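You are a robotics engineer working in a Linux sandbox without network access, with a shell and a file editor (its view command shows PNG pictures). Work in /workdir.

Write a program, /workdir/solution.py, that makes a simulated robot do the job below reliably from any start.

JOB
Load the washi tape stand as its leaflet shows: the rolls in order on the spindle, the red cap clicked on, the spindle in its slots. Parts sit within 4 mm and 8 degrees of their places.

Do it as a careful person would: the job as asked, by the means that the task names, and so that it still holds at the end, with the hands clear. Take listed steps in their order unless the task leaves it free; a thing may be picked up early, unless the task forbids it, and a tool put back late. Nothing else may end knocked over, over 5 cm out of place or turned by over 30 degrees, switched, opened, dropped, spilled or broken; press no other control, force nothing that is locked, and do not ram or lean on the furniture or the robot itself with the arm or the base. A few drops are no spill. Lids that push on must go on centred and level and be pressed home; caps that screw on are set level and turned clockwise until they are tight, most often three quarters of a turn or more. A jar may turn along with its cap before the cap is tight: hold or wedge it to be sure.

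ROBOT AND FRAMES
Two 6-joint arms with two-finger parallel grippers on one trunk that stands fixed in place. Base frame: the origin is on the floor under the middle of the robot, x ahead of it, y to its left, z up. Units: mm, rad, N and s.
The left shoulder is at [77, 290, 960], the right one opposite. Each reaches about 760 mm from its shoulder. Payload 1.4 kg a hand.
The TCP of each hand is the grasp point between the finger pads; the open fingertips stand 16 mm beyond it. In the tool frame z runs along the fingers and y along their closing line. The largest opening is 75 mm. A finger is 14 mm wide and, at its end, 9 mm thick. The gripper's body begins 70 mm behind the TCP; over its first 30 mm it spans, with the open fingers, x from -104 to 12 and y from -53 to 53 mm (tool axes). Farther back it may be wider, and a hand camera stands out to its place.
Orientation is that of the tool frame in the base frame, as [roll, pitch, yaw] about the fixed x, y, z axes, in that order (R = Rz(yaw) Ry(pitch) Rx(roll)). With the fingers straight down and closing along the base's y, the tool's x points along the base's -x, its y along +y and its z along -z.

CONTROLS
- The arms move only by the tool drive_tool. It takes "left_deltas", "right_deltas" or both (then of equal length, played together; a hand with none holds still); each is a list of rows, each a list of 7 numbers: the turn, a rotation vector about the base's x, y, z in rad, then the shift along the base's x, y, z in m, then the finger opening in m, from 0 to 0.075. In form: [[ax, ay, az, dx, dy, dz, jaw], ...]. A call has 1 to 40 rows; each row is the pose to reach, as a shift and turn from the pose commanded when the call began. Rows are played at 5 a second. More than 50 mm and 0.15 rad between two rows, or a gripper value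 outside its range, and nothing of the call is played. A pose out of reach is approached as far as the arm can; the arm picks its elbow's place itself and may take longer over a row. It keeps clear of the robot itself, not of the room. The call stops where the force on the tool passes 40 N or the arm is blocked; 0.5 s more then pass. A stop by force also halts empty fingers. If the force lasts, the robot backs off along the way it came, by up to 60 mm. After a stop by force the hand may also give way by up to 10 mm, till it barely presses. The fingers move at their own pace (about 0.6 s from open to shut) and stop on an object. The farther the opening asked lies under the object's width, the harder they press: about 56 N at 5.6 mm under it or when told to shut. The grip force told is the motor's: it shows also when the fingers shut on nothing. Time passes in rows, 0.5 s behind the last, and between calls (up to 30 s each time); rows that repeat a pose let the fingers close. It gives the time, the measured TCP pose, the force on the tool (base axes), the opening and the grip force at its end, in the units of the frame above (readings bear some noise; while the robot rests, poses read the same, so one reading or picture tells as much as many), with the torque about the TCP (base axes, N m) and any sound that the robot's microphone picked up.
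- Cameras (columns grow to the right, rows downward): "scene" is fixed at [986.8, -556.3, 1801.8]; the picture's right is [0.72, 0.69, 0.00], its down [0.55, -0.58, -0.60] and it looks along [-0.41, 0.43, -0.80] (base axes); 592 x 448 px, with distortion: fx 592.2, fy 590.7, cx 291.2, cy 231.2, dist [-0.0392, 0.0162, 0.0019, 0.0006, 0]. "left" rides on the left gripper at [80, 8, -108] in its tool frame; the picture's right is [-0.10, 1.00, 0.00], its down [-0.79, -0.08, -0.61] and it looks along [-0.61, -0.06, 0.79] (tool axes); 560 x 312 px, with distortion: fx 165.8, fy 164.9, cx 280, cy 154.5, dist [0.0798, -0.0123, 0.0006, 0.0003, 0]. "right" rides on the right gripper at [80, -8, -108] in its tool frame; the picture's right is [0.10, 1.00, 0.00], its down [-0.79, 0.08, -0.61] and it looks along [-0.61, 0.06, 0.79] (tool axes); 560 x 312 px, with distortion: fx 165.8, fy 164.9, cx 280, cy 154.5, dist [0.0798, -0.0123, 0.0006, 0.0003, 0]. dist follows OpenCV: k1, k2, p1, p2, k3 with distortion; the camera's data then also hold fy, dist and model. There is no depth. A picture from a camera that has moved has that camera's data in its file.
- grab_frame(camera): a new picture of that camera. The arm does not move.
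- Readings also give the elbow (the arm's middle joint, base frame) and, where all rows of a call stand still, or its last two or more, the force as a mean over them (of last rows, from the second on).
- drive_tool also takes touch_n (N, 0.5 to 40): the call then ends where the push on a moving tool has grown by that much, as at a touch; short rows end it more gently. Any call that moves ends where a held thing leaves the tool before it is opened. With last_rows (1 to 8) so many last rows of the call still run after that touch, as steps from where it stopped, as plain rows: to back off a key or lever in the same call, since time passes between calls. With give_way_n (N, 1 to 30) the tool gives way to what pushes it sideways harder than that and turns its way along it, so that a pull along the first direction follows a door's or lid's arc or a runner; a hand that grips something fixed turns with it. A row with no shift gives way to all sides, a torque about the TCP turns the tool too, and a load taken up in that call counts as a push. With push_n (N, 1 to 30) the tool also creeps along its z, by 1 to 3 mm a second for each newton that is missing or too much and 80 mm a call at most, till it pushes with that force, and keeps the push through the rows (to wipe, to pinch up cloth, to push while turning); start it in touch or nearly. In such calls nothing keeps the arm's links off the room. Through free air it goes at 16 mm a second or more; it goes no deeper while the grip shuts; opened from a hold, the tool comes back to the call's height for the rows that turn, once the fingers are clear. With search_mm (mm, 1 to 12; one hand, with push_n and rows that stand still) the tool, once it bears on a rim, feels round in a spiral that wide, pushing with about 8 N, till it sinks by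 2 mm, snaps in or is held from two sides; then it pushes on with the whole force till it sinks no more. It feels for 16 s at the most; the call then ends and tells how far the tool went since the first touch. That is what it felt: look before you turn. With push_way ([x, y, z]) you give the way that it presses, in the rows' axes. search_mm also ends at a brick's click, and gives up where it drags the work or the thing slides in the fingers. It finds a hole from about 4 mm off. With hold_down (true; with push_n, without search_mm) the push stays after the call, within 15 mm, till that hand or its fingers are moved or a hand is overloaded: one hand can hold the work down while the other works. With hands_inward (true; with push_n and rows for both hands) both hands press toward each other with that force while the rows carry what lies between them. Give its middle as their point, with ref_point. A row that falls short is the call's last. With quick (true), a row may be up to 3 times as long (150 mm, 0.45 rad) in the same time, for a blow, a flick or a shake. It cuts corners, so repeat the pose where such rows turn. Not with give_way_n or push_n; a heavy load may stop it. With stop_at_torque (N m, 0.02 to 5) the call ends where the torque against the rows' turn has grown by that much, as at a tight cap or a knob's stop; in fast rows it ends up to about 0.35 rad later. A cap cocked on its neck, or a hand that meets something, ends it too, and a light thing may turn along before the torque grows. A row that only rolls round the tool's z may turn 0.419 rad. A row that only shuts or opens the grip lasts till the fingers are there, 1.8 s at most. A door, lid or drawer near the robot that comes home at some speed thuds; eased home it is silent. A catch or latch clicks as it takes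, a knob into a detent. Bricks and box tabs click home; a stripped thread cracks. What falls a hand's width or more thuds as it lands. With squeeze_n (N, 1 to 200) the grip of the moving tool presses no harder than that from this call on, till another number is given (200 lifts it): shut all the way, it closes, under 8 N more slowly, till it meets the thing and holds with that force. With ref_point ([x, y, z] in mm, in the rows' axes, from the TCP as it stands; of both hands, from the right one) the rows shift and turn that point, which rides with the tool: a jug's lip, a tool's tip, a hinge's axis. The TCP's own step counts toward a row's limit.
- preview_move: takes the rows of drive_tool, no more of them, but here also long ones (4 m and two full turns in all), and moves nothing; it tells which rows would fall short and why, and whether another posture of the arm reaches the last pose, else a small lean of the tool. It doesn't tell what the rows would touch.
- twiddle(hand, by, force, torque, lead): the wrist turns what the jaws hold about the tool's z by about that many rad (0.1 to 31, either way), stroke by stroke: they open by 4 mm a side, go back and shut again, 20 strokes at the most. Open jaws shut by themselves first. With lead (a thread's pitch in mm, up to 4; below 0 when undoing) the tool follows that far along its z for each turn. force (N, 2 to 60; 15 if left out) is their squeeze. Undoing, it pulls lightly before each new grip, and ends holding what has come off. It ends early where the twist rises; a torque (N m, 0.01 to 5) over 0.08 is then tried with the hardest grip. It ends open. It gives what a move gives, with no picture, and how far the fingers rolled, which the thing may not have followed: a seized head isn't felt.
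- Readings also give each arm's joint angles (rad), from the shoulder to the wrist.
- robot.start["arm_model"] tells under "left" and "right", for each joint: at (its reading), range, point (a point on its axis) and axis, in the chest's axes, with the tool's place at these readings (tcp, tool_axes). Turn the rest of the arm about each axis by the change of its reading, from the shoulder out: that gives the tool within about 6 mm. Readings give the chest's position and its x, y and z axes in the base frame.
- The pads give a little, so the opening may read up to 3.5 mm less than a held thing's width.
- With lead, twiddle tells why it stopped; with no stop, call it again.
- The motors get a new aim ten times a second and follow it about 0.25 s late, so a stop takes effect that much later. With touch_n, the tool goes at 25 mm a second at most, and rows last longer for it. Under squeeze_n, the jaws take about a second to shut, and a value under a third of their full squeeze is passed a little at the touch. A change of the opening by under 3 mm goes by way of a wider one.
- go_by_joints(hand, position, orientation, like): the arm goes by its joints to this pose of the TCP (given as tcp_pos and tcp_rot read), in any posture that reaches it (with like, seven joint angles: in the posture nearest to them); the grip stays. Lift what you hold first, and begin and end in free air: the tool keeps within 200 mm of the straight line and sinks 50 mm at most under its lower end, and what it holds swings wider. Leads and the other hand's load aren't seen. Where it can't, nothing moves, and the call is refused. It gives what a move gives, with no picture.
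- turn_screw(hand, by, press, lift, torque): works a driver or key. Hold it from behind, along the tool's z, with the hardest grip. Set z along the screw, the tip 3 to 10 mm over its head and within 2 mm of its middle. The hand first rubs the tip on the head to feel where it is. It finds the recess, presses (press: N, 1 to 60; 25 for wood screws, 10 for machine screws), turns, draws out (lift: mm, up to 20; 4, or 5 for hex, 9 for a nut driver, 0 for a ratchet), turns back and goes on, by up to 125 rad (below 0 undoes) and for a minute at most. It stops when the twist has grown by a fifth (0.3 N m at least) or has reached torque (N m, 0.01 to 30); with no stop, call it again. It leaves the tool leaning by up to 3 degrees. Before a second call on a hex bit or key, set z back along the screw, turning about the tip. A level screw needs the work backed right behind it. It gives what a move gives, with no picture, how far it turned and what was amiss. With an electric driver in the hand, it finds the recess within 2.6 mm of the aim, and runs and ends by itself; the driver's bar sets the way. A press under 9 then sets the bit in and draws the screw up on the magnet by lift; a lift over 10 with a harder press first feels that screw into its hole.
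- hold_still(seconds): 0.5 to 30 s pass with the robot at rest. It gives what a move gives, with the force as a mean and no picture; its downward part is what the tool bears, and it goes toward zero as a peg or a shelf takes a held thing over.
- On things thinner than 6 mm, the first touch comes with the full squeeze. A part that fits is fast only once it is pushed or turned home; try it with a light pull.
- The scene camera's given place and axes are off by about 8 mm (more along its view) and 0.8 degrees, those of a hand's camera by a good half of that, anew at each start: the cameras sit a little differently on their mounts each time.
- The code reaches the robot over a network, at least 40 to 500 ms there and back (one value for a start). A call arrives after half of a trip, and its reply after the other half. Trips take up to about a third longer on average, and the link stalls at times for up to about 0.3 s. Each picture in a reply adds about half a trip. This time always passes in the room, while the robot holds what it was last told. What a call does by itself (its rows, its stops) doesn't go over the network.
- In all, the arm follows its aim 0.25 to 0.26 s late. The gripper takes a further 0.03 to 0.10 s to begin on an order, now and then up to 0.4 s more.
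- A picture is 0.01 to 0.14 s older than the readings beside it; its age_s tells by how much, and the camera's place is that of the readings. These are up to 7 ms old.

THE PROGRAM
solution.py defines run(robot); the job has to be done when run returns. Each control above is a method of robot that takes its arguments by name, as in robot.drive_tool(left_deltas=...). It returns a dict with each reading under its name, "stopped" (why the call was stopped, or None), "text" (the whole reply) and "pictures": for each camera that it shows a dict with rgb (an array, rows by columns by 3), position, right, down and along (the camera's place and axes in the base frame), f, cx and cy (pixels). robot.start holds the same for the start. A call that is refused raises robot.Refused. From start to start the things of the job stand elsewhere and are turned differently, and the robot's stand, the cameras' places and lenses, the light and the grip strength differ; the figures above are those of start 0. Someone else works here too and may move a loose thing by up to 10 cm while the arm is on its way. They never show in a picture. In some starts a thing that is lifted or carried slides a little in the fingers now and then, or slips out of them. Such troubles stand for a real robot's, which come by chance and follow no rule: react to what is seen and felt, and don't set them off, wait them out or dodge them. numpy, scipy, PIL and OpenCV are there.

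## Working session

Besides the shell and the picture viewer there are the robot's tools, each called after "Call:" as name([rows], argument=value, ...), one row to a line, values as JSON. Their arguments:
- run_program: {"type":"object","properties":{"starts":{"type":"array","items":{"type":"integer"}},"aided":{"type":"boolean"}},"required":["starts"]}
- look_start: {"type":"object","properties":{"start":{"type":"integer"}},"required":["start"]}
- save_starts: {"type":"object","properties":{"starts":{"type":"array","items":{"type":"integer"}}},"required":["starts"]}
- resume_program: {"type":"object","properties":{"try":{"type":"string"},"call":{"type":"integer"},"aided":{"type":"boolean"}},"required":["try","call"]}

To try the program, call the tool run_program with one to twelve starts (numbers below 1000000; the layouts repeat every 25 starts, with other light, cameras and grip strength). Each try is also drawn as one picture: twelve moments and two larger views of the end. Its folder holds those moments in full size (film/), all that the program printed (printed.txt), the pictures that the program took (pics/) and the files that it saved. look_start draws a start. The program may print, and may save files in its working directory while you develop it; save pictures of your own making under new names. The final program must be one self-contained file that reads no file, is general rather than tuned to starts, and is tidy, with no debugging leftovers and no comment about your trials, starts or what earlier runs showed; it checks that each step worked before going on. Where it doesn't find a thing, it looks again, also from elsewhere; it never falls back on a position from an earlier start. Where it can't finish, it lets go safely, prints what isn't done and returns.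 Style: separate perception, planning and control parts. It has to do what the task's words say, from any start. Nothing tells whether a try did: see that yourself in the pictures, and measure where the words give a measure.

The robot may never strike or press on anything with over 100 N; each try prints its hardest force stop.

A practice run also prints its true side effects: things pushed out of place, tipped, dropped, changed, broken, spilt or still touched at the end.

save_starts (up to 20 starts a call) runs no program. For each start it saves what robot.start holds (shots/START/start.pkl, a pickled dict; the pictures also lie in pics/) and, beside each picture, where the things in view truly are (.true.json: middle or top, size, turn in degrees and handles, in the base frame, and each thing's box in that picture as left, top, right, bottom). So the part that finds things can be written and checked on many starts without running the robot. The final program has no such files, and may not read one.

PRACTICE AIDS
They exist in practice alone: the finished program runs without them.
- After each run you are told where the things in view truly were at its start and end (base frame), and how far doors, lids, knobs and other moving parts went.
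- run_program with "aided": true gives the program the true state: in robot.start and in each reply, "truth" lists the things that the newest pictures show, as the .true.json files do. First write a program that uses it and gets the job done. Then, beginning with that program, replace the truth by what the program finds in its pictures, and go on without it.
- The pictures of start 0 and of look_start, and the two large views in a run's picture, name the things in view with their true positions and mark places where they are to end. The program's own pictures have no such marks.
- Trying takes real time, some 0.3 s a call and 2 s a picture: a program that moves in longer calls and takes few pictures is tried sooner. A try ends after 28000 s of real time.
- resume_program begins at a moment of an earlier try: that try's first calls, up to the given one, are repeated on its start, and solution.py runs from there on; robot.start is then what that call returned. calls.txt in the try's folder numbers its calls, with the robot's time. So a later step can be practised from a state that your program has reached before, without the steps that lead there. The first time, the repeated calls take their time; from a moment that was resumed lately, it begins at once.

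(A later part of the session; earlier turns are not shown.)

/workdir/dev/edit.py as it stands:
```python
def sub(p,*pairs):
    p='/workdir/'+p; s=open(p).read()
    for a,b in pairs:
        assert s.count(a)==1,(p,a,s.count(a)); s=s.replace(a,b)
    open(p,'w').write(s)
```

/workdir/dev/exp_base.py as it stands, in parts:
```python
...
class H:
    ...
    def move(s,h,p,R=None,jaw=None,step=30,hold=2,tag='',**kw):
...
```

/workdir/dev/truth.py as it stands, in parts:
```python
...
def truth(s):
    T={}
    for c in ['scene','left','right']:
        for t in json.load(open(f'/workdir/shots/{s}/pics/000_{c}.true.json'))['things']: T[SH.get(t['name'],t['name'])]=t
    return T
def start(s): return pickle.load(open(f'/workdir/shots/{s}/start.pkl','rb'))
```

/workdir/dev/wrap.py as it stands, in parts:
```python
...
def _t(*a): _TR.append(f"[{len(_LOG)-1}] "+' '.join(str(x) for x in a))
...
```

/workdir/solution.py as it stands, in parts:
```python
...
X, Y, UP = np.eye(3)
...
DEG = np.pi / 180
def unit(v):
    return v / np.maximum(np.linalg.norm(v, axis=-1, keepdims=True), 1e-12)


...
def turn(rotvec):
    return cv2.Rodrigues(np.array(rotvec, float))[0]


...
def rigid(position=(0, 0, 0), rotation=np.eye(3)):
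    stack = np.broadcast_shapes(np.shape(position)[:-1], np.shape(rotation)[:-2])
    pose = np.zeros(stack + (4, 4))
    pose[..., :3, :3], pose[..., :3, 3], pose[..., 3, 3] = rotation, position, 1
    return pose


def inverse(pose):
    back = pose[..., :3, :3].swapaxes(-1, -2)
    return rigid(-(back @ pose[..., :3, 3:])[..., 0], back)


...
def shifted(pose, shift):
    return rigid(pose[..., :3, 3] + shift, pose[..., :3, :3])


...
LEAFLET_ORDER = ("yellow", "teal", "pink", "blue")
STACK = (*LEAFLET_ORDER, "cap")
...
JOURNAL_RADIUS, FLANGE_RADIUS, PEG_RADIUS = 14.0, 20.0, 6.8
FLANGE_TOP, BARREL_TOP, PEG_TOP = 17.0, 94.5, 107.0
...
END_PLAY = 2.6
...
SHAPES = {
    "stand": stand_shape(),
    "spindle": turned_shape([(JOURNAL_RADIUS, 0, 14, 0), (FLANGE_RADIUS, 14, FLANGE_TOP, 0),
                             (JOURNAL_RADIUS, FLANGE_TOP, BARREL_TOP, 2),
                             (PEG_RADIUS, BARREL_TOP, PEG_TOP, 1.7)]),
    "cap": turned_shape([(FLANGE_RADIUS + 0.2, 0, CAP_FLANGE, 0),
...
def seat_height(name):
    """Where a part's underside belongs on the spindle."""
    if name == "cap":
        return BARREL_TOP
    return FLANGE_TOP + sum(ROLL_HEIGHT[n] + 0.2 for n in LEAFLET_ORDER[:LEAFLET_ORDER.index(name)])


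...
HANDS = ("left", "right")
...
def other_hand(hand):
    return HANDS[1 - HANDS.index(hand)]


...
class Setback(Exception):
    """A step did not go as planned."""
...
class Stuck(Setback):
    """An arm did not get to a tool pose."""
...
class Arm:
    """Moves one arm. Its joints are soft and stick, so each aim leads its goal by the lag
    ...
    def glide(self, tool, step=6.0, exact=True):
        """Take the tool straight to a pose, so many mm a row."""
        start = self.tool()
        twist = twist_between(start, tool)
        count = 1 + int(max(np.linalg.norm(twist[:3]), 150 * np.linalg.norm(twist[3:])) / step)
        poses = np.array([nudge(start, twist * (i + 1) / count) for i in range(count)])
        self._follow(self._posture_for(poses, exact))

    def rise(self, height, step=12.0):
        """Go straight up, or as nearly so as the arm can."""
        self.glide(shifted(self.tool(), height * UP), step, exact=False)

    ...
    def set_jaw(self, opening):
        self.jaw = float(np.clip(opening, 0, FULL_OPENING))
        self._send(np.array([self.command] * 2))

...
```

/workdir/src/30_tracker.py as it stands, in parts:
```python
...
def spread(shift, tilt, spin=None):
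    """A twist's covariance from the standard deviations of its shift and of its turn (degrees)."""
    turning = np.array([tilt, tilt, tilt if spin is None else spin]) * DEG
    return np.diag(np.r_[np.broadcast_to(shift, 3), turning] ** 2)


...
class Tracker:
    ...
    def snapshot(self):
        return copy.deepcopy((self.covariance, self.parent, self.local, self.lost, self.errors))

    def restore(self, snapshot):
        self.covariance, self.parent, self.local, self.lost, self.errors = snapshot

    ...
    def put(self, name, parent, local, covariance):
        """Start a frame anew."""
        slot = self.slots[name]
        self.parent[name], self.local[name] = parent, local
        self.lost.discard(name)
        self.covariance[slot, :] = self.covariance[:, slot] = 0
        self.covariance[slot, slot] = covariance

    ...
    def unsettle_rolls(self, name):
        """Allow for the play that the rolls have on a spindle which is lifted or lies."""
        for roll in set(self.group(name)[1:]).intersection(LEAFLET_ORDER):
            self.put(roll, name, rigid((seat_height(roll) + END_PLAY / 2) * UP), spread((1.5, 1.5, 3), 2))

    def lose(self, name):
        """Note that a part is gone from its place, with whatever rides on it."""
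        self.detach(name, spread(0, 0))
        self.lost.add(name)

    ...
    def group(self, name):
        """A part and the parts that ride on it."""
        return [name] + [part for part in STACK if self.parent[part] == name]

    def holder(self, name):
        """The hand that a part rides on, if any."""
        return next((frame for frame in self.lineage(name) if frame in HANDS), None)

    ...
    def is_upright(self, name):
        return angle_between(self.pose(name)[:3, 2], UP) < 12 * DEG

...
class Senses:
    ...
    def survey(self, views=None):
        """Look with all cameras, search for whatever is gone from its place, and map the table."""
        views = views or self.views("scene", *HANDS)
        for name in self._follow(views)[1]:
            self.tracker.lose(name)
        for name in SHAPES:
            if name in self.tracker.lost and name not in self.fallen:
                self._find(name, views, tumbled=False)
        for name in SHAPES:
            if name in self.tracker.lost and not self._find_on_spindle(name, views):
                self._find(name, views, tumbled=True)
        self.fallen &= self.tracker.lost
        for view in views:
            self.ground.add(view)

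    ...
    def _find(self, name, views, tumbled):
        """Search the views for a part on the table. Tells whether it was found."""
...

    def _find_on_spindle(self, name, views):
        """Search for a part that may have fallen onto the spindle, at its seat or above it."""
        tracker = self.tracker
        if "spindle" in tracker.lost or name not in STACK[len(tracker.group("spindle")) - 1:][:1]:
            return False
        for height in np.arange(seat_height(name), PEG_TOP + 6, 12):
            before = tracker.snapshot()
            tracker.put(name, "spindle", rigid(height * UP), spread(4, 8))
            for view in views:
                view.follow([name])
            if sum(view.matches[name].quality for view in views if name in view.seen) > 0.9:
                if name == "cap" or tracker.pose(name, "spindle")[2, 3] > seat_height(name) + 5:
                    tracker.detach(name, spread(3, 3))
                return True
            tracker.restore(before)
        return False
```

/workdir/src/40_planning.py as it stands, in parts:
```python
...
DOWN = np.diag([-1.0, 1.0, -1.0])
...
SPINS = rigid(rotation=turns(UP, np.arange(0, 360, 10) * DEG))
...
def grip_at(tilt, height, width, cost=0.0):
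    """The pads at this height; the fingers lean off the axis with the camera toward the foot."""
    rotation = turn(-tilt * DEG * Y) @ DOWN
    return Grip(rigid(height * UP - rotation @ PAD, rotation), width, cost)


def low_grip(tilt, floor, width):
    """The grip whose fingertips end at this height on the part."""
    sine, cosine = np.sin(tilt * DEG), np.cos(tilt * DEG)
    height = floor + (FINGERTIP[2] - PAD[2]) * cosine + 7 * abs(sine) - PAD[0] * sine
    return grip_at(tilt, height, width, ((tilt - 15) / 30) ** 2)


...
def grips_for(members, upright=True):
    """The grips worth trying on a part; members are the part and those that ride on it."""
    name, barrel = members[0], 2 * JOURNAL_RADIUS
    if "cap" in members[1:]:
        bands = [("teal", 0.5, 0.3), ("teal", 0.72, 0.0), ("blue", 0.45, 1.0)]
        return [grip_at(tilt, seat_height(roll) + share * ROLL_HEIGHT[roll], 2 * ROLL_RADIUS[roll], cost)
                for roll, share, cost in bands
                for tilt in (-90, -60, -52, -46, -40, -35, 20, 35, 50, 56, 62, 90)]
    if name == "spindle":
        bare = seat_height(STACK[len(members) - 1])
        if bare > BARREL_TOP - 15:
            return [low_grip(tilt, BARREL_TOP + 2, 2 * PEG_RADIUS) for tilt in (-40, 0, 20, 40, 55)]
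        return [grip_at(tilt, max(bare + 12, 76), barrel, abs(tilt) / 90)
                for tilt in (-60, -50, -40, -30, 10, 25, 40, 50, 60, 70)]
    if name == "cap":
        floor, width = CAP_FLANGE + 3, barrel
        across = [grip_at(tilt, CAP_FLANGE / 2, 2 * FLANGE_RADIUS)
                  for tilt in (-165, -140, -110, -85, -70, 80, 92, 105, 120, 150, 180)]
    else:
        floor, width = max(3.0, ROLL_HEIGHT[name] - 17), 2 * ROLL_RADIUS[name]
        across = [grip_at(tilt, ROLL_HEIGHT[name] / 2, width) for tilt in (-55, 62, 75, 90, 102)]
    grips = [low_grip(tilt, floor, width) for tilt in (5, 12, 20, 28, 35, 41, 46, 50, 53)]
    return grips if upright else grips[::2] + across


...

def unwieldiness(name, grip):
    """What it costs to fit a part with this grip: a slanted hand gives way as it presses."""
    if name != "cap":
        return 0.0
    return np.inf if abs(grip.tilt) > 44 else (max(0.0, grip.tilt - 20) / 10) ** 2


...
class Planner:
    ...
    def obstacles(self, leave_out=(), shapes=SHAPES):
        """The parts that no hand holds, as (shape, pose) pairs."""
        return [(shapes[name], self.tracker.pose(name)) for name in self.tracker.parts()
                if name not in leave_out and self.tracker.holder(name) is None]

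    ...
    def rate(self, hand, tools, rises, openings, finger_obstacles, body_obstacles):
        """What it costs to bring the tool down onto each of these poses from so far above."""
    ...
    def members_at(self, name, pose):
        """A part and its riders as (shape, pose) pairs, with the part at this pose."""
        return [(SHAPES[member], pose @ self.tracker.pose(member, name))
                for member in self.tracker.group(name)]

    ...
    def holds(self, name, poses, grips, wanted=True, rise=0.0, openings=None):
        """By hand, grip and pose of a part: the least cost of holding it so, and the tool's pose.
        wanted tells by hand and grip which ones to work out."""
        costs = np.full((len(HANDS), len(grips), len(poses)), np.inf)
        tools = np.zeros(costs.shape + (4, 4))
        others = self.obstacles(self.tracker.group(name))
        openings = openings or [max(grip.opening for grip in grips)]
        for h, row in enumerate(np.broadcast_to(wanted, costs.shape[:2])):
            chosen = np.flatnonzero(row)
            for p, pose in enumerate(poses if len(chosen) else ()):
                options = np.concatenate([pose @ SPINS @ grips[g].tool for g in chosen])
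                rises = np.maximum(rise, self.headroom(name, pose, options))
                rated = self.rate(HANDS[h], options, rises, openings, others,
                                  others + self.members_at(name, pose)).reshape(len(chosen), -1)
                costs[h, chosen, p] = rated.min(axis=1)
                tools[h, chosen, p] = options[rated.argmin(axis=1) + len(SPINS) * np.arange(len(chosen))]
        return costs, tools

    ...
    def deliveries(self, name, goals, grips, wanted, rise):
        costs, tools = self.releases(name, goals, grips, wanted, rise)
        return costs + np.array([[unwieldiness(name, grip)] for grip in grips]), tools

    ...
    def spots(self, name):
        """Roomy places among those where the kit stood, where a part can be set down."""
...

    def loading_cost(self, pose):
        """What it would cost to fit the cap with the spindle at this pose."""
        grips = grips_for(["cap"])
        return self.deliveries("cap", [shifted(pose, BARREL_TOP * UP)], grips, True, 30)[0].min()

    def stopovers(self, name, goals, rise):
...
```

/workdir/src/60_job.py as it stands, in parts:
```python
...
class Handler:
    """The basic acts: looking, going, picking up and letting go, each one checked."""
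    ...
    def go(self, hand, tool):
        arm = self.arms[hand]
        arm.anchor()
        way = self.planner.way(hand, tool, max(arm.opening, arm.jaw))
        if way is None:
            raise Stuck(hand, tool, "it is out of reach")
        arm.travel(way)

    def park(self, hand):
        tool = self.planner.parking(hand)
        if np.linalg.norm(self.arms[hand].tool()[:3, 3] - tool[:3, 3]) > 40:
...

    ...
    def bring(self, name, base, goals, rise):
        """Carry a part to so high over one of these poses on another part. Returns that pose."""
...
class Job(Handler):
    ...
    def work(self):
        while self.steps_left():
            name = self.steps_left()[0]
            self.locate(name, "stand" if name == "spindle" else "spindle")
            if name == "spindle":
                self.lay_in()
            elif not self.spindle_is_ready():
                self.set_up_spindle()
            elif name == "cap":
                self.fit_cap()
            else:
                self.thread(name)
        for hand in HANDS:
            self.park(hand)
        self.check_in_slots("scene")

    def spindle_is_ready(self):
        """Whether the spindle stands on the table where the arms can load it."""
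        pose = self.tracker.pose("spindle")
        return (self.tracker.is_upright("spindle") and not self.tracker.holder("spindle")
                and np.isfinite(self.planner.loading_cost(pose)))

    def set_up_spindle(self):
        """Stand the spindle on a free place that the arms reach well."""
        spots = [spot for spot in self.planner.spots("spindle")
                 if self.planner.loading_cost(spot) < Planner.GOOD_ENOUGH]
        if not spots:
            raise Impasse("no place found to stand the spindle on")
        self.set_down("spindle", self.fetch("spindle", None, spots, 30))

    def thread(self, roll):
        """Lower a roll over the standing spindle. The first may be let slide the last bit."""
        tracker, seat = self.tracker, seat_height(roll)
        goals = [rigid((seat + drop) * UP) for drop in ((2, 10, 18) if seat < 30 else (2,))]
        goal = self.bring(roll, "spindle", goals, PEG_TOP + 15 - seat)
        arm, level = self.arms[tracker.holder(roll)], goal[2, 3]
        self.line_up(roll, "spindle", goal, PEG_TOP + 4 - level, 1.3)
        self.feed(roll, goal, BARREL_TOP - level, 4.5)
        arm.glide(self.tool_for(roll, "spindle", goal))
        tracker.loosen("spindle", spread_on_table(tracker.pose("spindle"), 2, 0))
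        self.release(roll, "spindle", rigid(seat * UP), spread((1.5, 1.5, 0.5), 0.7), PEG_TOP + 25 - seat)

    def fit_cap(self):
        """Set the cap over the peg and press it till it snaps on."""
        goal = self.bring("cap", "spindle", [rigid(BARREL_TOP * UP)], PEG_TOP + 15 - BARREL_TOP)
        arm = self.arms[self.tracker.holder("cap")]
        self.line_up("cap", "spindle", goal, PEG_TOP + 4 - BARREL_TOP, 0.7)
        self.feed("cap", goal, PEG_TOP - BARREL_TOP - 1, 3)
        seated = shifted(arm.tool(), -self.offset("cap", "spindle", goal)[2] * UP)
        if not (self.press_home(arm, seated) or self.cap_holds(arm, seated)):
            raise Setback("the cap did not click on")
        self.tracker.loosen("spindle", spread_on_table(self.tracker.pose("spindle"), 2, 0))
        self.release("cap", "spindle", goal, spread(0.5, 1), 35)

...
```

```bash
cd /workdir && python3 - <<'EOF'
import sys; sys.path.insert(0,'dev')
from edit import sub
sub('src/40_planning.py',
('''    def loading_cost(self, pose):
        """What it would cost to fit the cap with the spindle at this pose."""
        grips = grips_for(["cap"])
        return self.deliveries("cap", [shifted(pose, BARREL_TOP * UP)], grips, True, 30)[0].min()
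''','''    def loading_cost(self, name, pose):
        """What it would cost to fit this part, and at last the cap, on a spindle at this pose."""
        return max(self.deliveries(part, pose @ landings(part), grips_for([part]), True,
                                   lead_in(part))[0].min() for part in {name, "cap"})
'''),
('''def unwieldiness(''','''def landings(name):
    """The poses on the spindle where a part may be let go. The first roll may slide the last bit."""
    drops = {"cap": [0], LEAFLET_ORDER[0]: [2, 10, 18]}.get(name, [2])
    return rigid((seat_height(name) + np.array(drops))[:, None] * UP)


def lead_in(name):
    """How far a part is lowered onto its seat."""
    return PEG_TOP + 15 - seat_height(name)


def unwieldiness('''),
('''        bare = seat_height(STACK[len(members) - 1])
        if bare > BARREL_TOP - 15:
            return [low_grip(tilt, BARREL_TOP + 2, 2 * PEG_RADIUS) for tilt in (-40, 0, 20, 40, 55)]
        return [grip_at(tilt, max(bare + 12, 76), barrel, abs(tilt) / 90)
                for tilt in (-60, -50, -40, -30, 10, 25, 40, 50, 60, 70)]
''','''        bands = [(BARREL_TOP + 8, 2 * PEG_RADIUS, 2.0), (84, barrel, 0.0), (66, barrel, 0.5)]
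        return [grip_at(tilt, height, width, cost) for height, width, cost in bands
                for tilt in ((-40, 10, 30, 50) if upright else (-60, -45, 60, 70, 78))]
'''),
('''        others = self.obstacles(self.tracker.group(name))
        openings = openings or [max(grip.opening for grip in grips)]
''','''        members = self.tracker.group(name)
        others = self.obstacles(members)
        openings = openings or [max(grip.opening for grip in grips)]
        between_rolls = len(members) > 1 and "cap" not in members
        if between_rolls:
            openings = [2 * JOURNAL_RADIUS, max(openings)]
'''),
('''                rated = self.rate(HANDS[h], options, rises, openings, others,
                                  others + self.members_at(name, pose)).reshape(len(chosen), -1)
''','''                own = self.members_at(name, pose)
                rated = self.rate(HANDS[h], options, rises, openings, others + own[1:] * between_rolls,
                                  others + own).reshape(len(chosen), -1)
'''))
sub('src/60_job.py',
('''            elif not self.spindle_is_ready():
                self.set_up_spindle()
''','''            elif not self.spindle_is_ready(name):
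                self.set_up_spindle(name)
'''),
('''    def spindle_is_ready(self):
        """Whether the spindle stands on the table where the arms can load it."""
        pose = self.tracker.pose("spindle")
        return (self.tracker.is_upright("spindle") and not self.tracker.holder("spindle")
                and np.isfinite(self.planner.loading_cost(pose)))

    def set_up_spindle(self):
''','''    def spindle_is_ready(self, name):
        """Whether the spindle stands on the table where the arms can put this part on it."""
        return (self.tracker.is_upright("spindle") and not self.tracker.holder("spindle")
                and np.isfinite(self.planner.loading_cost(name, self.tracker.pose("spindle"))))

    def set_up_spindle(self, name):
'''),
('self.planner.loading_cost(spot) <','self.planner.loading_cost(name, spot) <'),
('''        """Lower a roll over the standing spindle. The first may be let slide the last bit."""
        tracker, seat = self.tracker, seat_height(roll)
        goals = [rigid((seat + drop) * UP) for drop in ((2, 10, 18) if seat < 30 else (2,))]
        goal = self.bring(roll, "spindle", goals, PEG_TOP + 15 - seat)
''','''        """Lower a roll over the standing spindle."""
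        tracker, seat = self.tracker, seat_height(roll)
        goal = self.bring(roll, "spindle", landings(roll), lead_in(roll))
'''),
('''[rigid(BARREL_TOP * UP)], PEG_TOP + 15 - BARREL_TOP)''','''landings("cap"), lead_in("cap"))'''),
('''spread((1.5, 1.5, 0.5), 0.7), PEG_TOP + 25 - seat)''','''spread((1.5, 1.5, 0.5), 0.7), lead_in(roll) + 10)'''),
)
sub('src/30_tracker.py',
('''        """Allow for the play that the rolls have on a spindle which is lifted or lies."""
        for roll in set(self.group(name)[1:]).intersection(LEAFLET_ORDER):
            self.put(roll, name, rigid((seat_height(roll) + END_PLAY / 2) * UP), spread((1.5, 1.5, 3), 2))
''','''        """Allow for the play that the rolls have on a spindle which is lifted or lies."""
        play = 3 if self.parent["cap"] == name or self.is_upright(name) else 15
        for roll in set(self.group(name)[1:]).intersection(LEAFLET_ORDER):
            self.put(roll, name, rigid((seat_height(roll) + END_PLAY / 2) * UP),
                     spread((1.5, 1.5, play), 2))
'''),
('''        for name in SHAPES:
            if name in self.tracker.lost and not self._find_on_spindle''','''        if "spindle" in self.tracker.lost:
            self._find_fallen_spindle(views)
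        for name in SHAPES:
            if name in self.tracker.lost and name != "spindle" and not self._find_on_spindle'''),
('''    def _find_on_spindle(self''','''    def _find_fallen_spindle(self, views):
        """Search for the spindle with ever fewer parts on it: they may have come off as it fell."""
        tracker, intact = self.tracker, self.tracker.snapshot()
        while not self._find("spindle", views, tumbled=True):
            if len(tracker.group("spindle")) == 1:
                tracker.restore(intact)
                return
            tracker.lose(tracker.group("spindle")[-1])
        for name in tracker.group("spindle")[:0:-1]:
            before, place = tracker.snapshot(), tracker.pose(name)[:3, 3]
            if (any(name in view.seen for view in views) or not self._find(name, views, tumbled=True)
                    or np.linalg.norm(tracker.pose(name)[:3, 3] - place) < 30):
                tracker.restore(before)
                return

    def _find_on_spindle(self'''))
EOF
cat >> dev/wrap.py <<'EOF'

# ---- fault injection (dev only): FAULT = None or (kind, part, fraction)
import zlib as _z
_FAULTS=[]
exec(open('/workdir/dev/faults.py').read()) if False else None
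EOF
sed -i '/^# ---- fault injection/,$d' dev/wrap.py
cat > dev/faults.py <<'EOF'

# ---- FAULT INJECTION (dev only). _PLAN: spindle xy of the layout -> list of faults
def _layout(robot):
    c=[t for t in robot.start['truth'] if t['name']=='tape spindle'][0]['centre']
    return min(_LAYOUTS,key=lambda k:np.hypot(_LAYOUTS[k][0]-c[0],_LAYOUTS[k][1]-c[1]))
_TODO=[]
_travel0=Arm.travel
def _travel(arm,corners):
    load=arm.tracker.load(arm.hand)
    if _TODO and _TODO[0][0]=='drop' and _TODO[0][1]==load:
        _,_,share=_TODO.pop(0); x=share*(len(corners)-1); i=min(int(x),len(corners)-2)
        _travel0(arm,np.vstack([corners[:i+1],corners[i]+(x-i)*(corners[i+1]-corners[i])]))
        _t('FAULT drop',load,arm.tracker.pose(load)[:3,3].round())
        arm.set_jaw(arm.opening+12); arm.set_jaw(0)
        raise Stuck(arm.hand,arm.tool(),'injected drop')
    _travel0(arm,corners)
Arm.travel=_travel
_pick0=Handler.pick
def _pick(job,name,move):
    if _TODO and _TODO[0][0]=='knock' and _TODO[0][1]==name:
        _TODO.pop(0); arm=job.arms[move.hand]; sp=job.tracker.pose('spindle')[:3,3]; base=arm.chain.base
        d=unit((np.array([470,0,0])-sp)*(1,1,0)); R=turn(np.arctan2(*(sp-base)[1::-1])*UP)@turn(-20*DEG*Y)@DOWN
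        job.park(other_hand(move.hand)); arm.jaw=0
        job.go(move.hand,rigid(sp-40*d+170*UP,R)); arm.glide(rigid(sp-40*d+108*UP,R)); arm.glide(rigid(sp+35*d+108*UP,R),8); arm.rise(60); arm.set_jaw(75)
        _t('FAULT knock'); raise Setback('injected knock')
    _pick0(job,name,move)
    if _TODO and _TODO[0][0]=='turn' and _TODO[0][1]==name:
        _,_,angle,heading=_TODO.pop(0); arm=job.arms[move.hand]; tr=job.tracker
        held=tr.pose(name,arm.hand); place=job.planner.spots(name)[0][:3,3]
        for hd in heading+np.array([0,30,-30,60,-60,90,-90,120,-120,180]):
            goal=rigid(place+UP*(SHAPES[name].radius+10),turn(hd*DEG*UP)@turn(angle*DEG*Y))
            for up in (0,15,30,50):
                tools=shifted(goal,up*UP)@rigid(-SHAPES[name].middle)@SPINS@inverse(held)
                o=job.planner.obstacles(); c=job.planner.rate(arm.hand,tools,np.full(36,25),[70],o,o)
                if np.isfinite(c.min()): break
            if np.isfinite(c.min()): break
        tool=tools[c.argmin()]; job.go(arm.hand,shifted(tool,30*UP)); arm.glide(tool)
        _t('FAULT turn',name,hd,up,c.min()); arm.set_jaw(arm.opening+14); arm.rise(60); arm.set_jaw(0)
        raise Stuck(arm.hand,arm.tool(),'injected drop')
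Handler.pick=_pick
_run1=run
def run(robot):
    _TODO.extend(_PLAN.get(_layout(robot),[])); _run1(robot)
EOF
cat > build.sh <<'EOF'
#!/bin/sh
# ./build.sh dev  -> with logging wrapper ; ./build.sh faults "{layout:[(kind,part,..)]}" ; ./build.sh -> clean final program
cd /workdir && cat src/*.py > solution.py
[ -n "$1" ] && cat dev/wrap.py >> solution.py
[ "$1" = faults ] && cat dev/faults.py dev/layouts.txt >> solution.py && echo "_PLAN=$2" >> solution.py
python3 -c "compile(open('solution.py').read(),'s','exec')" && wc -l solution.py
EOF
cd dev && python3 - <<'EOF'
from lib import *
d={s:tuple(truth(s)['spindle']['centre'][:2]) for s in range(25)}
open('layouts.txt','w').write(f"_LAYOUTS={d}\n"); print(d); print([truth(s)['spindle']['centre'][:2] for s in range(25,30)])
EOF
python3 t_plan.py 0 3 && cd .. && ./build.sh dev
```

```text
{0: (476.0, 54.0), 1: (453.0, 179.0), 2: (559.0, 162.0), 3: (502.0, 186.0), 4: (527.0, -164.0), 5: (495.0, -61.0), 6: (372.0, 4.0), 7: (466.0, 112.0), 8: (340.0, 42.0), 9: (401.0, -2.0), 10: (433.0, 55.0), 11: (507.0, -108.0), 12: (371.0, 80.0), 13: (526.0, 30.0), 14: (622.0, 316.0), 15: (588.0, 113.0), 16: (394.0, 75.0), 17: (501.0, -54.0), 18: (372.0, 315.0), 19: (335.0, 90.0), 20: (334.0, -30.0), 21: (349.0, 76.0), 22: (519.0, -80.0), 23: (594.0, -15.0), 24: (464.0, -16.0)}
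[[476.0, 54.0], [453.0, 179.0], [559.0, 161.0], [502.0, 186.0], [526.0, -164.0]]
0  ye 0.5l35 te 1.1r46 pi 0.5l12 bl 0.6l20 ca 0.0l12 | 0.8l-40 17s
3  ye 0.3l28 te 0.0l20 pi 0.5l12 bl 0.6l12 ca 0.0l12 | 1.2l-40 17s
2297 solution.py
```

Call:
run_program(starts=[50,53,62,63,65,66,67,68,69,71,72,45], aided=true)

```text
start 50: the program ran to its end; ended at 458 s after 180 calls; force stops 0; side effects: none; picture: runs/021_start50/film.png
truly, at the start (base frame, mm): tape stand middle [509.0, -90.0, 761.0], turned 178.0 degrees; tape spindle middle [476.0, 54.0, 783.0], turned 178.0 degrees; yellow washi tape roll middle [597.0, 11.0, 737.0], turned -17.0 degrees; teal washi tape roll middle [689.0, -110.0, 742.0], turned 11.0 degrees; pink washi tape roll middle [342.0, 104.0, 737.0], turned -126.0 degrees; blue washi tape roll middle [374.0, -152.0, 740.0], turned 57.0 degrees; spindle cap middle [367.0, -20.0, 739.0], turned 53.0 degrees; tape stand leaflet middle [588.0, 284.0, 863.0], turned -11.0 degrees
truly, at the end (base frame, mm): tape stand middle [509.0, -90.0, 761.0], turned 178.0 degrees; tape spindle middle [512.0, -90.0, 776.0], turned 88.0 degrees; yellow washi tape roll middle [540.0, -91.0, 775.0], turned -92.0 degrees; teal washi tape roll middle [519.0, -90.0, 775.0], turned -91.0 degrees; pink washi tape roll middle [498.0, -89.0, 775.0], turned 89.0 degrees; blue washi tape roll middle [481.0, -89.0, 775.0], turned 88.0 degrees; spindle cap middle [462.0, -89.0, 776.0], turned -91.0 degrees; tape stand leaflet middle [588.0, 284.0, 863.0], turned -11.0 degrees
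Setback: the blue did not go over the spindle
Done: the rolls and the cap are on the spindle, and it lies in the stand.
calls 181 pics 73 real 976 cpu 141 t 456.9

start 53: the program ran to its end; ended at 333 s after 154 calls; force stops 0; side effects: none; picture: runs/021_start53/film.png
truly, at the start (base frame, mm): tape stand middle [525.0, 16.0, 761.0], turned -44.0 degrees; tape spindle middle [502.0, 186.0, 783.0], turned -69.0 degrees; yellow washi tape roll middle [405.0, 209.0, 737.0], turned -1.0 degrees; teal washi tape roll middle [383.0, 41.0, 742.0], turned 175.0 degrees; pink washi tape roll middle [326.0, 107.0, 737.0], turned 78.0 degrees; blue washi tape roll middle [261.0, 186.0, 740.0], turned 77.0 degrees; spindle cap middle [341.0, 260.0, 739.0], turned -136.0 degrees; tape stand leaflet middle [653.0, 333.0, 863.0], turned -45.0 degrees; carousel knob middle [601.0, -170.0, 743.0], turned -45.0 degrees
truly, at the end (base frame, mm): tape stand middle [525.0, 16.0, 761.0], turned -44.0 degrees; tape spindle middle [528.0, 13.0, 776.0], turned 46.0 degrees; yellow washi tape roll middle [548.0, -6.0, 775.0], turned 46.0 degrees; teal washi tape roll middle [533.0, 8.0, 775.0], turned -134.0 degrees; pink washi tape roll middle [518.0, 23.0, 775.0], turned -134.0 degrees; blue washi tape roll middle [505.0, 35.0, 775.0], turned -134.0 degrees; spindle cap middle [491.0, 49.0, 776.0], turned -134.0 degrees; tape stand leaflet middle [653.0, 333.0, 863.0], turned -45.0 degrees
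Done: the rolls and the cap are on the spindle, and it lies in the stand.
calls 155 pics 61 real 761 cpu 105 t 332.5

start 62: the program ran to its end; ended at 371 s after 168 calls; force stops 0; side effects: none; picture: runs/021_start62/film.png
truly, at the start (base frame, mm): tape stand middle [481.0, -42.0, 761.0], turned -45.0 degrees; tape spindle middle [371.0, 80.0, 783.0], turned 100.0 degrees; yellow washi tape roll middle [645.0, -55.0, 737.0], turned 106.0 degrees; teal washi tape roll middle [586.0, -116.0, 742.0], turned -157.0 degrees; pink washi tape roll middle [522.0, 184.0, 737.0], turned 108.0 degrees; blue washi tape roll middle [567.0, 78.0, 740.0], turned -30.0 degrees; spindle cap middle [444.0, -137.0, 739.0], turned -100.0 degrees; carousel knob middle [636.0, -276.0, 743.0], turned -45.0 degrees; bearing ring middle [689.0, -336.0, 734.0], turned -45.0 degrees
truly, at the end (base frame, mm): tape stand middle [481.0, -42.0, 761.0], turned -45.0 degrees; tape spindle middle [483.0, -45.0, 776.0], turned 45.0 degrees; yellow washi tape roll middle [503.0, -64.0, 775.0], turned 45.0 degrees; teal washi tape roll middle [489.0, -50.0, 775.0], turned -135.0 degrees; pink washi tape roll middle [474.0, -35.0, 775.0], turned 45.0 degrees; blue washi tape roll middle [461.0, -22.0, 775.0], turned -135.0 degrees; spindle cap middle [448.0, -9.0, 776.0], turned -135.0 degrees
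Setback: the cap moved
Done: the rolls and the cap are on the spindle, and it lies in the stand.
calls 169 pics 66 real 824 cpu 114 t 371.0

start 63: the program ran to its end; ended at 387 s after 174 calls; force stops 0; side effects: none; picture: runs/021_start63/film.png
truly, at the start (base frame, mm): tape stand middle [308.0, 32.0, 761.0], turned -85.0 degrees; tape spindle middle [526.0, 30.0, 783.0], turned -97.0 degrees; yellow washi tape roll middle [633.0, 98.0, 737.0], turned -147.0 degrees; teal washi tape roll middle [635.0, -82.0, 742.0], turned -8.0 degrees; pink washi tape roll middle [411.0, -119.0, 737.0], turned -110.0 degrees; blue washi tape roll middle [527.0, -99.0, 740.0], turned -22.0 degrees; spindle cap middle [432.0, 28.0, 739.0], turned 2.0 degrees; tape stand leaflet middle [547.0, 334.0, 863.0], turned 6.0 degrees
truly, at the end (base frame, mm): tape stand middle [308.0, 32.0, 761.0], turned -85.0 degrees; tape spindle middle [308.0, 29.0, 776.0], turned 5.0 degrees; yellow washi tape roll middle [310.0, 1.0, 775.0], turned 5.0 degrees; teal washi tape roll middle [309.0, 22.0, 775.0], turned -175.0 degrees; pink washi tape roll middle [307.0, 43.0, 775.0], turned 6.0 degrees; blue washi tape roll middle [306.0, 60.0, 775.0], turned -175.0 degrees; spindle cap middle [304.0, 79.0, 776.0], turned -175.0 degrees; tape stand leaflet middle [547.0, 334.0, 863.0], turned 6.0 degrees
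Done: the rolls and the cap are on the spindle, and it lies in the stand.
calls 175 pics 65 real 804 cpu 107 t 386.8

start 65: the program ran to its end; ended at 717 s after 292 calls; force stops 0; side effects: none; picture: runs/021_start65/film.png
truly, at the start (base frame, mm): tape stand middle [464.0, 35.0, 761.0], turned 110.0 degrees; tape spindle middle [588.0, 113.0, 783.0], turned 54.0 degrees; yellow washi tape roll middle [578.0, -52.0, 737.0], turned -132.0 degrees; teal washi tape roll middle [545.0, -183.0, 742.0], turned 41.0 degrees; pink washi tape roll middle [338.0, 2.0, 737.0], turned -50.0 degrees; blue washi tape roll middle [655.0, -7.0, 740.0], turned -171.0 degrees; spindle cap middle [495.0, 200.0, 739.0], turned -64.0 degrees; tape stand leaflet middle [707.0, 222.0, 863.0], turned -45.0 degrees
truly, at the end (base frame, mm): tape stand middle [464.0, 35.0, 761.0], turned 110.0 degrees; tape spindle middle [465.0, 31.0, 776.0], turned 19.0 degrees; yellow washi tape roll middle [474.0, 6.0, 775.0], turned -160.0 degrees; teal washi tape roll middle [467.0, 25.0, 775.0], turned 22.0 degrees; pink washi tape roll middle [460.0, 44.0, 775.0], turned 19.0 degrees; blue washi tape roll middle [454.0, 61.0, 775.0], turned -160.0 degrees; spindle cap middle [448.0, 79.0, 776.0], turned 20.0 degrees
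Setback: the left arm did not get there: it is out of reach
Setback: the blue did not go over the spindle
Setback: the cap did not go over the spindle
Done: the rolls and the cap are on the spindle, and it lies in the stand.
calls 293 pics 108 real 1260 cpu 188 t 716.5

start 66: the program ran to its end; ended at 450 s after 189 calls; force stops 0; side effects: none; picture: runs/021_start66/film.png
truly, at the start (base frame, mm): tape stand middle [596.0, 31.0, 761.0], turned 178.0 degrees; tape spindle middle [394.0, 75.0, 783.0], turned 89.0 degrees; yellow washi tape roll middle [347.0, -34.0, 737.0], turned -29.0 degrees; teal washi tape roll middle [468.0, -60.0, 742.0], turned 36.0 degrees; pink washi tape roll middle [497.0, 112.0, 737.0], turned 148.0 degrees; blue washi tape roll middle [362.0, 155.0, 740.0], turned 146.0 degrees; spindle cap middle [278.0, 80.0, 739.0], turned -86.0 degrees; carousel knob middle [636.0, -276.0, 743.0], turned -45.0 degrees; tape stand leaflet middle [761.0, 178.0, 863.0], turned -43.0 degrees
truly, at the end (base frame, mm): tape stand middle [596.0, 31.0, 761.0], turned 178.0 degrees; tape spindle middle [599.0, 31.0, 776.0], turned 88.0 degrees; yellow washi tape roll middle [627.0, 30.0, 775.0], turned -92.0 degrees; teal washi tape roll middle [606.0, 31.0, 775.0], turned -94.0 degrees; pink washi tape roll middle [585.0, 32.0, 775.0], turned 88.0 degrees; blue washi tape roll middle [568.0, 32.0, 775.0], turned 88.0 degrees; spindle cap middle [549.0, 33.0, 776.0], turned -92.0 degrees
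Setback: the pink moved
Done: the rolls and the cap are on the spindle, and it lies in the stand.
calls 190 pics 70 real 928 cpu 137 t 449.7

start 67: the program ran to its end; ended at 425 s after 183 calls; force stops 0; side effects: none; picture: runs/021_start67/film.png
truly, at the start (base frame, mm): tape stand middle [376.0, 173.0, 761.0], turned 1.0 degrees; tape spindle middle [501.0, -54.0, 783.0], turned -54.0 degrees; yellow washi tape roll middle [358.0, 16.0, 737.0], turned -175.0 degrees; teal washi tape roll middle [300.0, -179.0, 742.0], turned -61.0 degrees; pink washi tape roll middle [432.0, 26.0, 737.0], turned 0.0 degrees; blue washi tape roll middle [391.0, -88.0, 740.0], turned -146.0 degrees; spindle cap middle [495.0, -165.0, 739.0], turned 153.0 degrees; carousel knob middle [305.0, -295.0, 743.0], turned -90.0 degrees; carousel turntable middle [465.0, -315.0, 786.0], turned -70.0 degrees; bearing ring middle [300.0, -375.0, 734.0], turned -90.0 degrees; tape stand leaflet middle [705.0, -43.0, 863.0], turned -96.0 degrees
truly, at the end (base frame, mm): tape stand middle [376.0, 173.0, 761.0], turned 1.0 degrees; tape spindle middle [380.0, 172.0, 776.0], turned 91.0 degrees; yellow washi tape roll middle [407.0, 173.0, 775.0], turned 91.0 degrees; teal washi tape roll middle [386.0, 172.0, 775.0], turned 91.0 degrees; pink washi tape roll middle [366.0, 172.0, 775.0], turned -89.0 degrees; blue washi tape roll middle [348.0, 172.0, 775.0], turned 91.0 degrees; spindle cap middle [329.0, 172.0, 776.0], turned -89.0 degrees; carousel knob middle [305.0, -295.0, 743.0], turned -90.0 degrees; bearing ring middle [300.0, -375.0, 734.0], turned -90.0 degrees; carousel turntable middle [465.0, -315.0, 786.0], turned -70.0 degrees; carousel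 foot middle [380.0, -510.0, 805.0], turned -90.0 degrees; yellow pen cup middle [320.0, -632.0, 774.0], turned -98.0 degrees
Setback: the yellow moved
Setback: the teal did not go over the spindle
Done: the rolls and the cap are on the spindle, and it lies in the stand.
calls 184 pics 75 real 912 cpu 137 t 424.3

start 68: the program ran to its end; ended at 326 s after 158 calls; force stops 0; side effects: none; picture: runs/021_start68/film.png
truly, at the start (base frame, mm): tape stand middle [576.0, 117.0, 761.0], turned -74.0 degrees; tape spindle middle [372.0, 315.0, 783.0], turned -68.0 degrees; yellow washi tape roll middle [558.0, 288.0, 737.0], turned -34.0 degrees; teal washi tape roll middle [571.0, -84.0, 742.0], turned 152.0 degrees; pink washi tape roll middle [475.0, 64.0, 737.0], turned 146.0 degrees; blue washi tape roll middle [503.0, 352.0, 740.0], turned 1.0 degrees; spindle cap middle [449.0, 234.0, 739.0], turned 31.0 degrees; tape stand leaflet middle [723.0, 351.0, 863.0], turned -43.0 degrees; carousel knob middle [636.0, -134.0, 743.0], turned -45.0 degrees
truly, at the end (base frame, mm): tape stand middle [576.0, 117.0, 761.0], turned -74.0 degrees; tape spindle middle [577.0, 114.0, 776.0], turned -163.0 degrees; yellow washi tape roll middle [585.0, 87.0, 775.0], turned -164.0 degrees; teal washi tape roll middle [580.0, 106.0, 775.0], turned 17.0 degrees; pink washi tape roll middle [573.0, 127.0, 775.0], turned 16.0 degrees; blue washi tape roll middle [568.0, 144.0, 775.0], turned -164.0 degrees; spindle cap middle [563.0, 162.0, 776.0], turned -164.0 degrees
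Done: the rolls and the cap are on the spindle, and it lies in the stand.
calls 159 pics 61 real 722 cpu 99 t 325.7

start 69: the program ran to its end; ended at 382 s after 167 calls; force stops 0; side effects: none; picture: runs/021_start69/film.png
truly, at the start (base frame, mm): tape stand middle [353.0, -72.0, 761.0], turned 101.0 degrees; tape spindle middle [335.0, 90.0, 783.0], turned -40.0 degrees; yellow washi tape roll middle [473.0, -115.0, 737.0], turned 157.0 degrees; teal washi tape roll middle [599.0, -61.0, 742.0], turned -26.0 degrees; pink washi tape roll middle [660.0, 80.0, 737.0], turned 98.0 degrees; blue washi tape roll middle [466.0, 2.0, 740.0], turned -97.0 degrees; spindle cap middle [539.0, 73.0, 739.0], turned -94.0 degrees; tape stand leaflet middle [565.0, 320.0, 863.0], turned 4.0 degrees
truly, at the end (base frame, mm): tape stand middle [353.0, -72.0, 761.0], turned 101.0 degrees; tape spindle middle [354.0, -75.0, 776.0], turned -169.0 degrees; yellow washi tape roll middle [359.0, -103.0, 775.0], turned 10.0 degrees; teal washi tape roll middle [355.0, -83.0, 775.0], turned -169.0 degrees; pink washi tape roll middle [351.0, -62.0, 775.0], turned 11.0 degrees; blue washi tape roll middle [348.0, -45.0, 775.0], turned -169.0 degrees; spindle cap middle [344.0, -26.0, 776.0], turned -169.0 degrees; tape stand leaflet middle [565.0, 320.0, 863.0], turned 4.0 degrees
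Done: the rolls and the cap are on the spindle, and it lies in the stand.
calls 168 pics 64 real 849 cpu 119 t 381.4

start 71: the program ran to its end; ended at 417 s after 194 calls; force stops 0; side effects: none; picture: runs/021_start71/film.png
truly, at the start (base frame, mm): tape stand middle [543.0, -34.0, 761.0], turned 135.0 degrees; tape spindle middle [349.0, 76.0, 783.0], turned 157.0 degrees; yellow washi tape roll middle [471.0, 202.0, 737.0], turned -163.0 degrees; teal washi tape roll middle [399.0, -68.0, 742.0], turned 125.0 degrees; pink washi tape roll middle [539.0, 136.0, 737.0], turned 160.0 degrees; blue washi tape roll middle [653.0, -9.0, 740.0], turned -118.0 degrees; spindle cap middle [434.0, 59.0, 739.0], turned 123.0 degrees; tape stand leaflet middle [699.0, 208.0, 863.0], turned -45.0 degrees; carousel knob middle [636.0, -276.0, 743.0], turned -45.0 degrees
truly, at the end (base frame, mm): tape stand middle [543.0, -34.0, 761.0], turned 135.0 degrees; tape spindle middle [546.0, -37.0, 776.0], turned -136.0 degrees; yellow washi tape roll middle [565.0, -57.0, 775.0], turned -135.0 degrees; teal washi tape roll middle [551.0, -42.0, 775.0], turned -135.0 degrees; pink washi tape roll middle [536.0, -27.0, 775.0], turned -135.0 degrees; blue washi tape roll middle [524.0, -14.0, 775.0], turned 45.0 degrees; spindle cap middle [510.0, -1.0, 776.0], turned -136.0 degrees
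Done: the rolls and the cap are on the spindle, and it lies in the stand.
calls 195 pics 70 real 912 cpu 128 t 417.1

start 72: the program ran to its end; ended at 404 s after 191 calls; force stops 0; side effects: none; picture: runs/021_start72/film.png
truly, at the start (base frame, mm): tape stand middle [518.0, 82.0, 761.0], turned 49.0 degrees; tape spindle middle [519.0, -80.0, 783.0], turned 33.0 degrees; yellow washi tape roll middle [373.0, 117.0, 737.0], turned -132.0 degrees; teal washi tape roll middle [417.0, 28.0, 742.0], turned -18.0 degrees; pink washi tape roll middle [408.0, 246.0, 737.0], turned 110.0 degrees; blue washi tape roll middle [314.0, 211.0, 740.0], turned 45.0 degrees; spindle cap middle [264.0, 126.0, 739.0], turned 18.0 degrees; carousel knob middle [601.0, -170.0, 743.0], turned -45.0 degrees; bearing ring middle [654.0, -230.0, 734.0], turned -45.0 degrees
truly, at the end (base frame, mm): tape stand middle [518.0, 82.0, 761.0], turned 49.0 degrees; tape spindle middle [521.0, 85.0, 776.0], turned -41.0 degrees; yellow washi tape roll middle [539.0, 106.0, 775.0], turned 139.0 degrees; teal washi tape roll middle [526.0, 90.0, 775.0], turned -41.0 degrees; pink washi tape roll middle [512.0, 74.0, 775.0], turned -41.0 degrees; blue washi tape roll middle [500.0, 61.0, 775.0], turned -41.0 degrees; spindle cap middle [488.0, 47.0, 776.0], turned 140.0 degrees
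Setback: the pink moved
Done: the rolls and the cap are on the spindle, and it lies in the stand.
calls 192 pics 73 real 868 cpu 116 t 403.4

start 45: the program ran to its end; ended at 972 s after 477 calls; force stops 0; side effects: none; picture: runs/021_start45/film.png
truly, at the start (base frame, mm): tape stand middle [568.0, -116.0, 761.0], turned 48.0 degrees; tape spindle middle [334.0, -30.0, 783.0], turned -159.0 degrees; yellow washi tape roll middle [514.0, -235.0, 737.0], turned 118.0 degrees; teal washi tape roll middle [693.0, -52.0, 742.0], turned 111.0 degrees; pink washi tape roll middle [447.0, -19.0, 737.0], turned -86.0 degrees; blue washi tape roll middle [390.0, -93.0, 740.0], turned -9.0 degrees; spindle cap middle [547.0, 94.0, 739.0], turned 128.0 degrees
truly, at the end (base frame, mm): tape stand middle [567.0, -117.0, 761.0], turned 47.0 degrees; tape spindle middle [336.0, -27.0, 783.0], turned -164.0 degrees; yellow washi tape roll middle [335.0, -27.0, 755.0], turned 144.0 degrees; teal washi tape roll middle [336.0, -27.0, 775.0], turned 133.0 degrees; pink washi tape roll middle [337.0, -27.0, 795.0], turned -84.0 degrees; blue washi tape roll middle [336.0, -28.0, 813.0], turned 65.0 degrees; spindle cap middle [336.0, -27.0, 834.0], turned 88.0 degrees
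Setback: the left arm did not get there: the fingers won't come down round the teal
Setback: the left arm did not get there: the fingers won't come down round the teal
Setback: the left arm did not get there: the fingers won't come down round the teal
Setback: the left arm did not get there: the fingers won't come down round the teal
Setback: the right arm did not get there: the fingers won't come down round the teal
Setback: the right arm did not get there: the fingers won't come down round the teal
Setback: the right arm did not get there: the fingers won't come down round the teal
Setback: the left arm did not get there: the fingers won't come down round the teal
Setback: the left arm did not get there: the fingers won't come down round the teal
Setback: the right arm did not get there: the fingers won't come down round the teal
Setback: the right arm did not get there: the fingers won't come down round the teal
Setback: the teal is not where it should be
Setback: the teal is not where it should be
Setback: the teal is not where it should be
Setback: the teal is not where it should be
Setback: the teal is not where it should be
Setback: the right arm did not get there: stopped in row 8 (right hand): the held thing left the tool; the commanded pose is now the measured one
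Setback: no way found to take the spindle to its place
Not done: the spindle into the stand
calls 478 pics 189 real 1634 cpu 315 t 971.5
```

```bash
cd /workdir && cp -r src src_bak3 && awk '/PLAN teal/{f=1} f' runs/021_start45/trace.txt | cut -c1-170 | head -64
```

```text
[34] PLAN teal drag 11.3 left 0 [706. -52. 730.] [652. -44. 730.]
[35]   travel right 2 [ 239. -315. 1014.] miss [-1.2  0.1 -1.5] [-0.1 -0.5 -0.1] F [-1.4, -1.2, -0.7]
[36]   travel left 2 [703. -51. 798.] miss [0.6 0.2 0.6] [ 0.2  0.2 -0.3] F [0.9, -1.1, 1.3]
[37]   look left  te94
[40]   settle miss [ 3.4 -1.   9.2] [-0.3 -0.8  0.1] F [0.4, 0.2, 0.6]
[41]   look left  te93
[42]   glide miss [ 1.5 -2.5  7.9] [-0.7 -1.  -0.2] F [-2.5, 1.0, 1.3]
[43]   look left  te67
[44]   glide miss [ -2.4   1.7 -13.5] [0.5 1.  0. ] F [0.7, 0.1, -0.5]
[45]   glide miss [ 3.4 -3.2  7.4] [-0.7 -0.9 -0. ] F [-4.3, 3.8, 2.3]
[46]   look left  te73
[47]   glide miss [ -3.1   2.3 -13.3] [ 0.6  1.  -0. ] F [0.2, -0.3, -0.5]
[48]   glide miss [ 2.3 -0.7  7.2] [-0.5 -0.6  0. ] F [3.8, -1.2, 1.3]
[49]   look left  te75
[50]   glide miss [ -3.1   3.  -12.6] [0.4 1.  0.1] F [-0.8, -0.4, -0.2]
[50] SETBACK the left arm did not get there: the fingers won't come down round the teal
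[52]   glide miss [ -3.3   1.  -11.4] [ 0.6  1.  -0.1] F [-3.2, 0.8, -0.6]
[55]   look scene st89 sp63 ca95 ye96 te96 pi97 bl99
[55]   look left  te92
[55]   look right st77 sp0!0.1 ca87 ye81 te69 pi73 bl87
[55] SURVEY st(576, -110, 761) sp(341, -26, 783) ca(553, 99, 738) te(702, -44, 742) pi(454, -13, 737) bl(397, -89, 739) lost 
[55] PLAN teal drag 11.9 left 33 [702. -45. 730.] [654. -19. 730.]
[56]   travel left 2 [696. -43. 783.] miss [ -5.3   1.7 -14.4] [0.6 1.9 0.2] F [-0.2, -0.5, -0.5]
[57]   look left  te92
[60]   settle miss [-2.4  0.5 -6.7] [0.3 0.6 0.1] F [-2.4, 1.8, 0.0]
[61]   look left  te69
[62]   glide miss [ 1.9 -2.   8.7] [-0.4 -0.7  0.1] F [-1.7, 0.6, 2.3]
[63]   look left  te52
[64]   glide miss [ -1.7   1.2 -12.4] [ 0.3  0.7 -0.1] F [-0.8, 1.4, -0.8]
[65]   glide miss [ 4.8 -1.1 10.3] [-0.6 -1.2 -0. ] F [-5.9, 3.9, 2.1]
[66]   look left  te59
[67]   glide miss [ -3.5   1.9 -16.6] [ 0.6  1.3 -0. ] F [6.2, -2.8, -1.1]
[68]   glide miss [ 4.1 -0.4  7.6] [-0.7 -1.   0.1] F [-5.6, 2.1, 2.2]
[69]   look left  te66
[70]   glide miss [ -1.8   1.1 -14. ] [ 0.4  0.9 -0. ] F [3.8, -2.1, -1.2]
[70] SETBACK the left arm did not get there: the fingers won't come down round the teal
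[72]   glide miss [-0.7  0.8 -8.6] [ 0.2  0.5 -0.1] F [1.0, -1.1, 0.5]
[75]   look scene st90 sp66 ca96 ye98 te14!1.0 pi98 bl99
[75]   look left  te57
[75]   look right st79 sp0!0.1 ca87 ye82 te29!0.8 pi76 bl89
[75] SURVEY st(577, -111, 761) sp(342, -27, 783) ca(554, 98, 738) te(702, -46, 742) pi(455, -15, 737) bl(398, -90, 739) lost 
[75] PLAN teal drag 12.5 left 33 [703. -47. 730.] [655. -21. 730.]
[76]   travel left 2 [702. -47. 796.] miss [-0.2 -0.1 -1.7] [ 0.   0.2 -0. ] F [2.7, -1.6, 0.0]
[77]   look left  te62
[80]   settle miss [-2.5  0.4 -6.4] [ 0.4  0.7 -0.1] F [1.9, -0.5, -0.6]
[81]   look left  te88
[82]   glide miss [ 1.6 -1.8  7.3] [-0.5 -0.6 -0.1] F [0.7, 1.0, 1.4]
[83]   look left  te47
[84]   glide miss [ -4.    2.8 -14.4] [ 0.6  1.1 -0.1] F [-1.8, 1.0, -1.1]
[85]   glide miss [ 2.5 -1.1  7.4] [-0.5 -0.7 -0. ] F [-1.6, 1.0, 2.0]
[86]   look left  te48
[87]   glide miss [ -3.5   2.5 -14.1] [0.6 1.  0. ] F [4.6, -2.6, -1.5]
[88]   glide miss [ 3.  -1.6  7.6] [-0.6 -1.  -0.1] F [-6.7, 3.3, 2.9]
[89]   look left  te39
[90]   glide miss [ -1.6  -0.1 -14. ] [0.3 0.9 0. ] F [0.1, -1.2, -0.5]
[90] SETBACK the left arm did not get there: the fingers won't come down round the teal
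[92]   glide miss [-0.8  0.2 -7.2] [ 0.2  0.4 -0. ] F [2.1, -0.6, 0.3]
[95]   look scene st88 sp67 ca96 ye98 te4!1.0 pi98 bl99
[95]   look left  te44
[95]   look right st78 sp0!0.1 ca87 ye76 te17!0.8 pi77 bl93
[95] SURVEY st(577, -112, 761) sp(342, -27, 783) ca(555, 97, 738) te(703, -47, 742) pi(455, -15, 737) bl(398, -90, 739) lost 
[95] PLAN teal drag 13.3 left 0 [703. -47. 730.] [649. -39. 730.]
[96]   travel left 2 [696. -44. 780.] miss [ -3.6   3.  -18.1] [ 1.1  1.5 -0.1] F [4.8, -4.5, -1.0]
[97]   look left  te45
```

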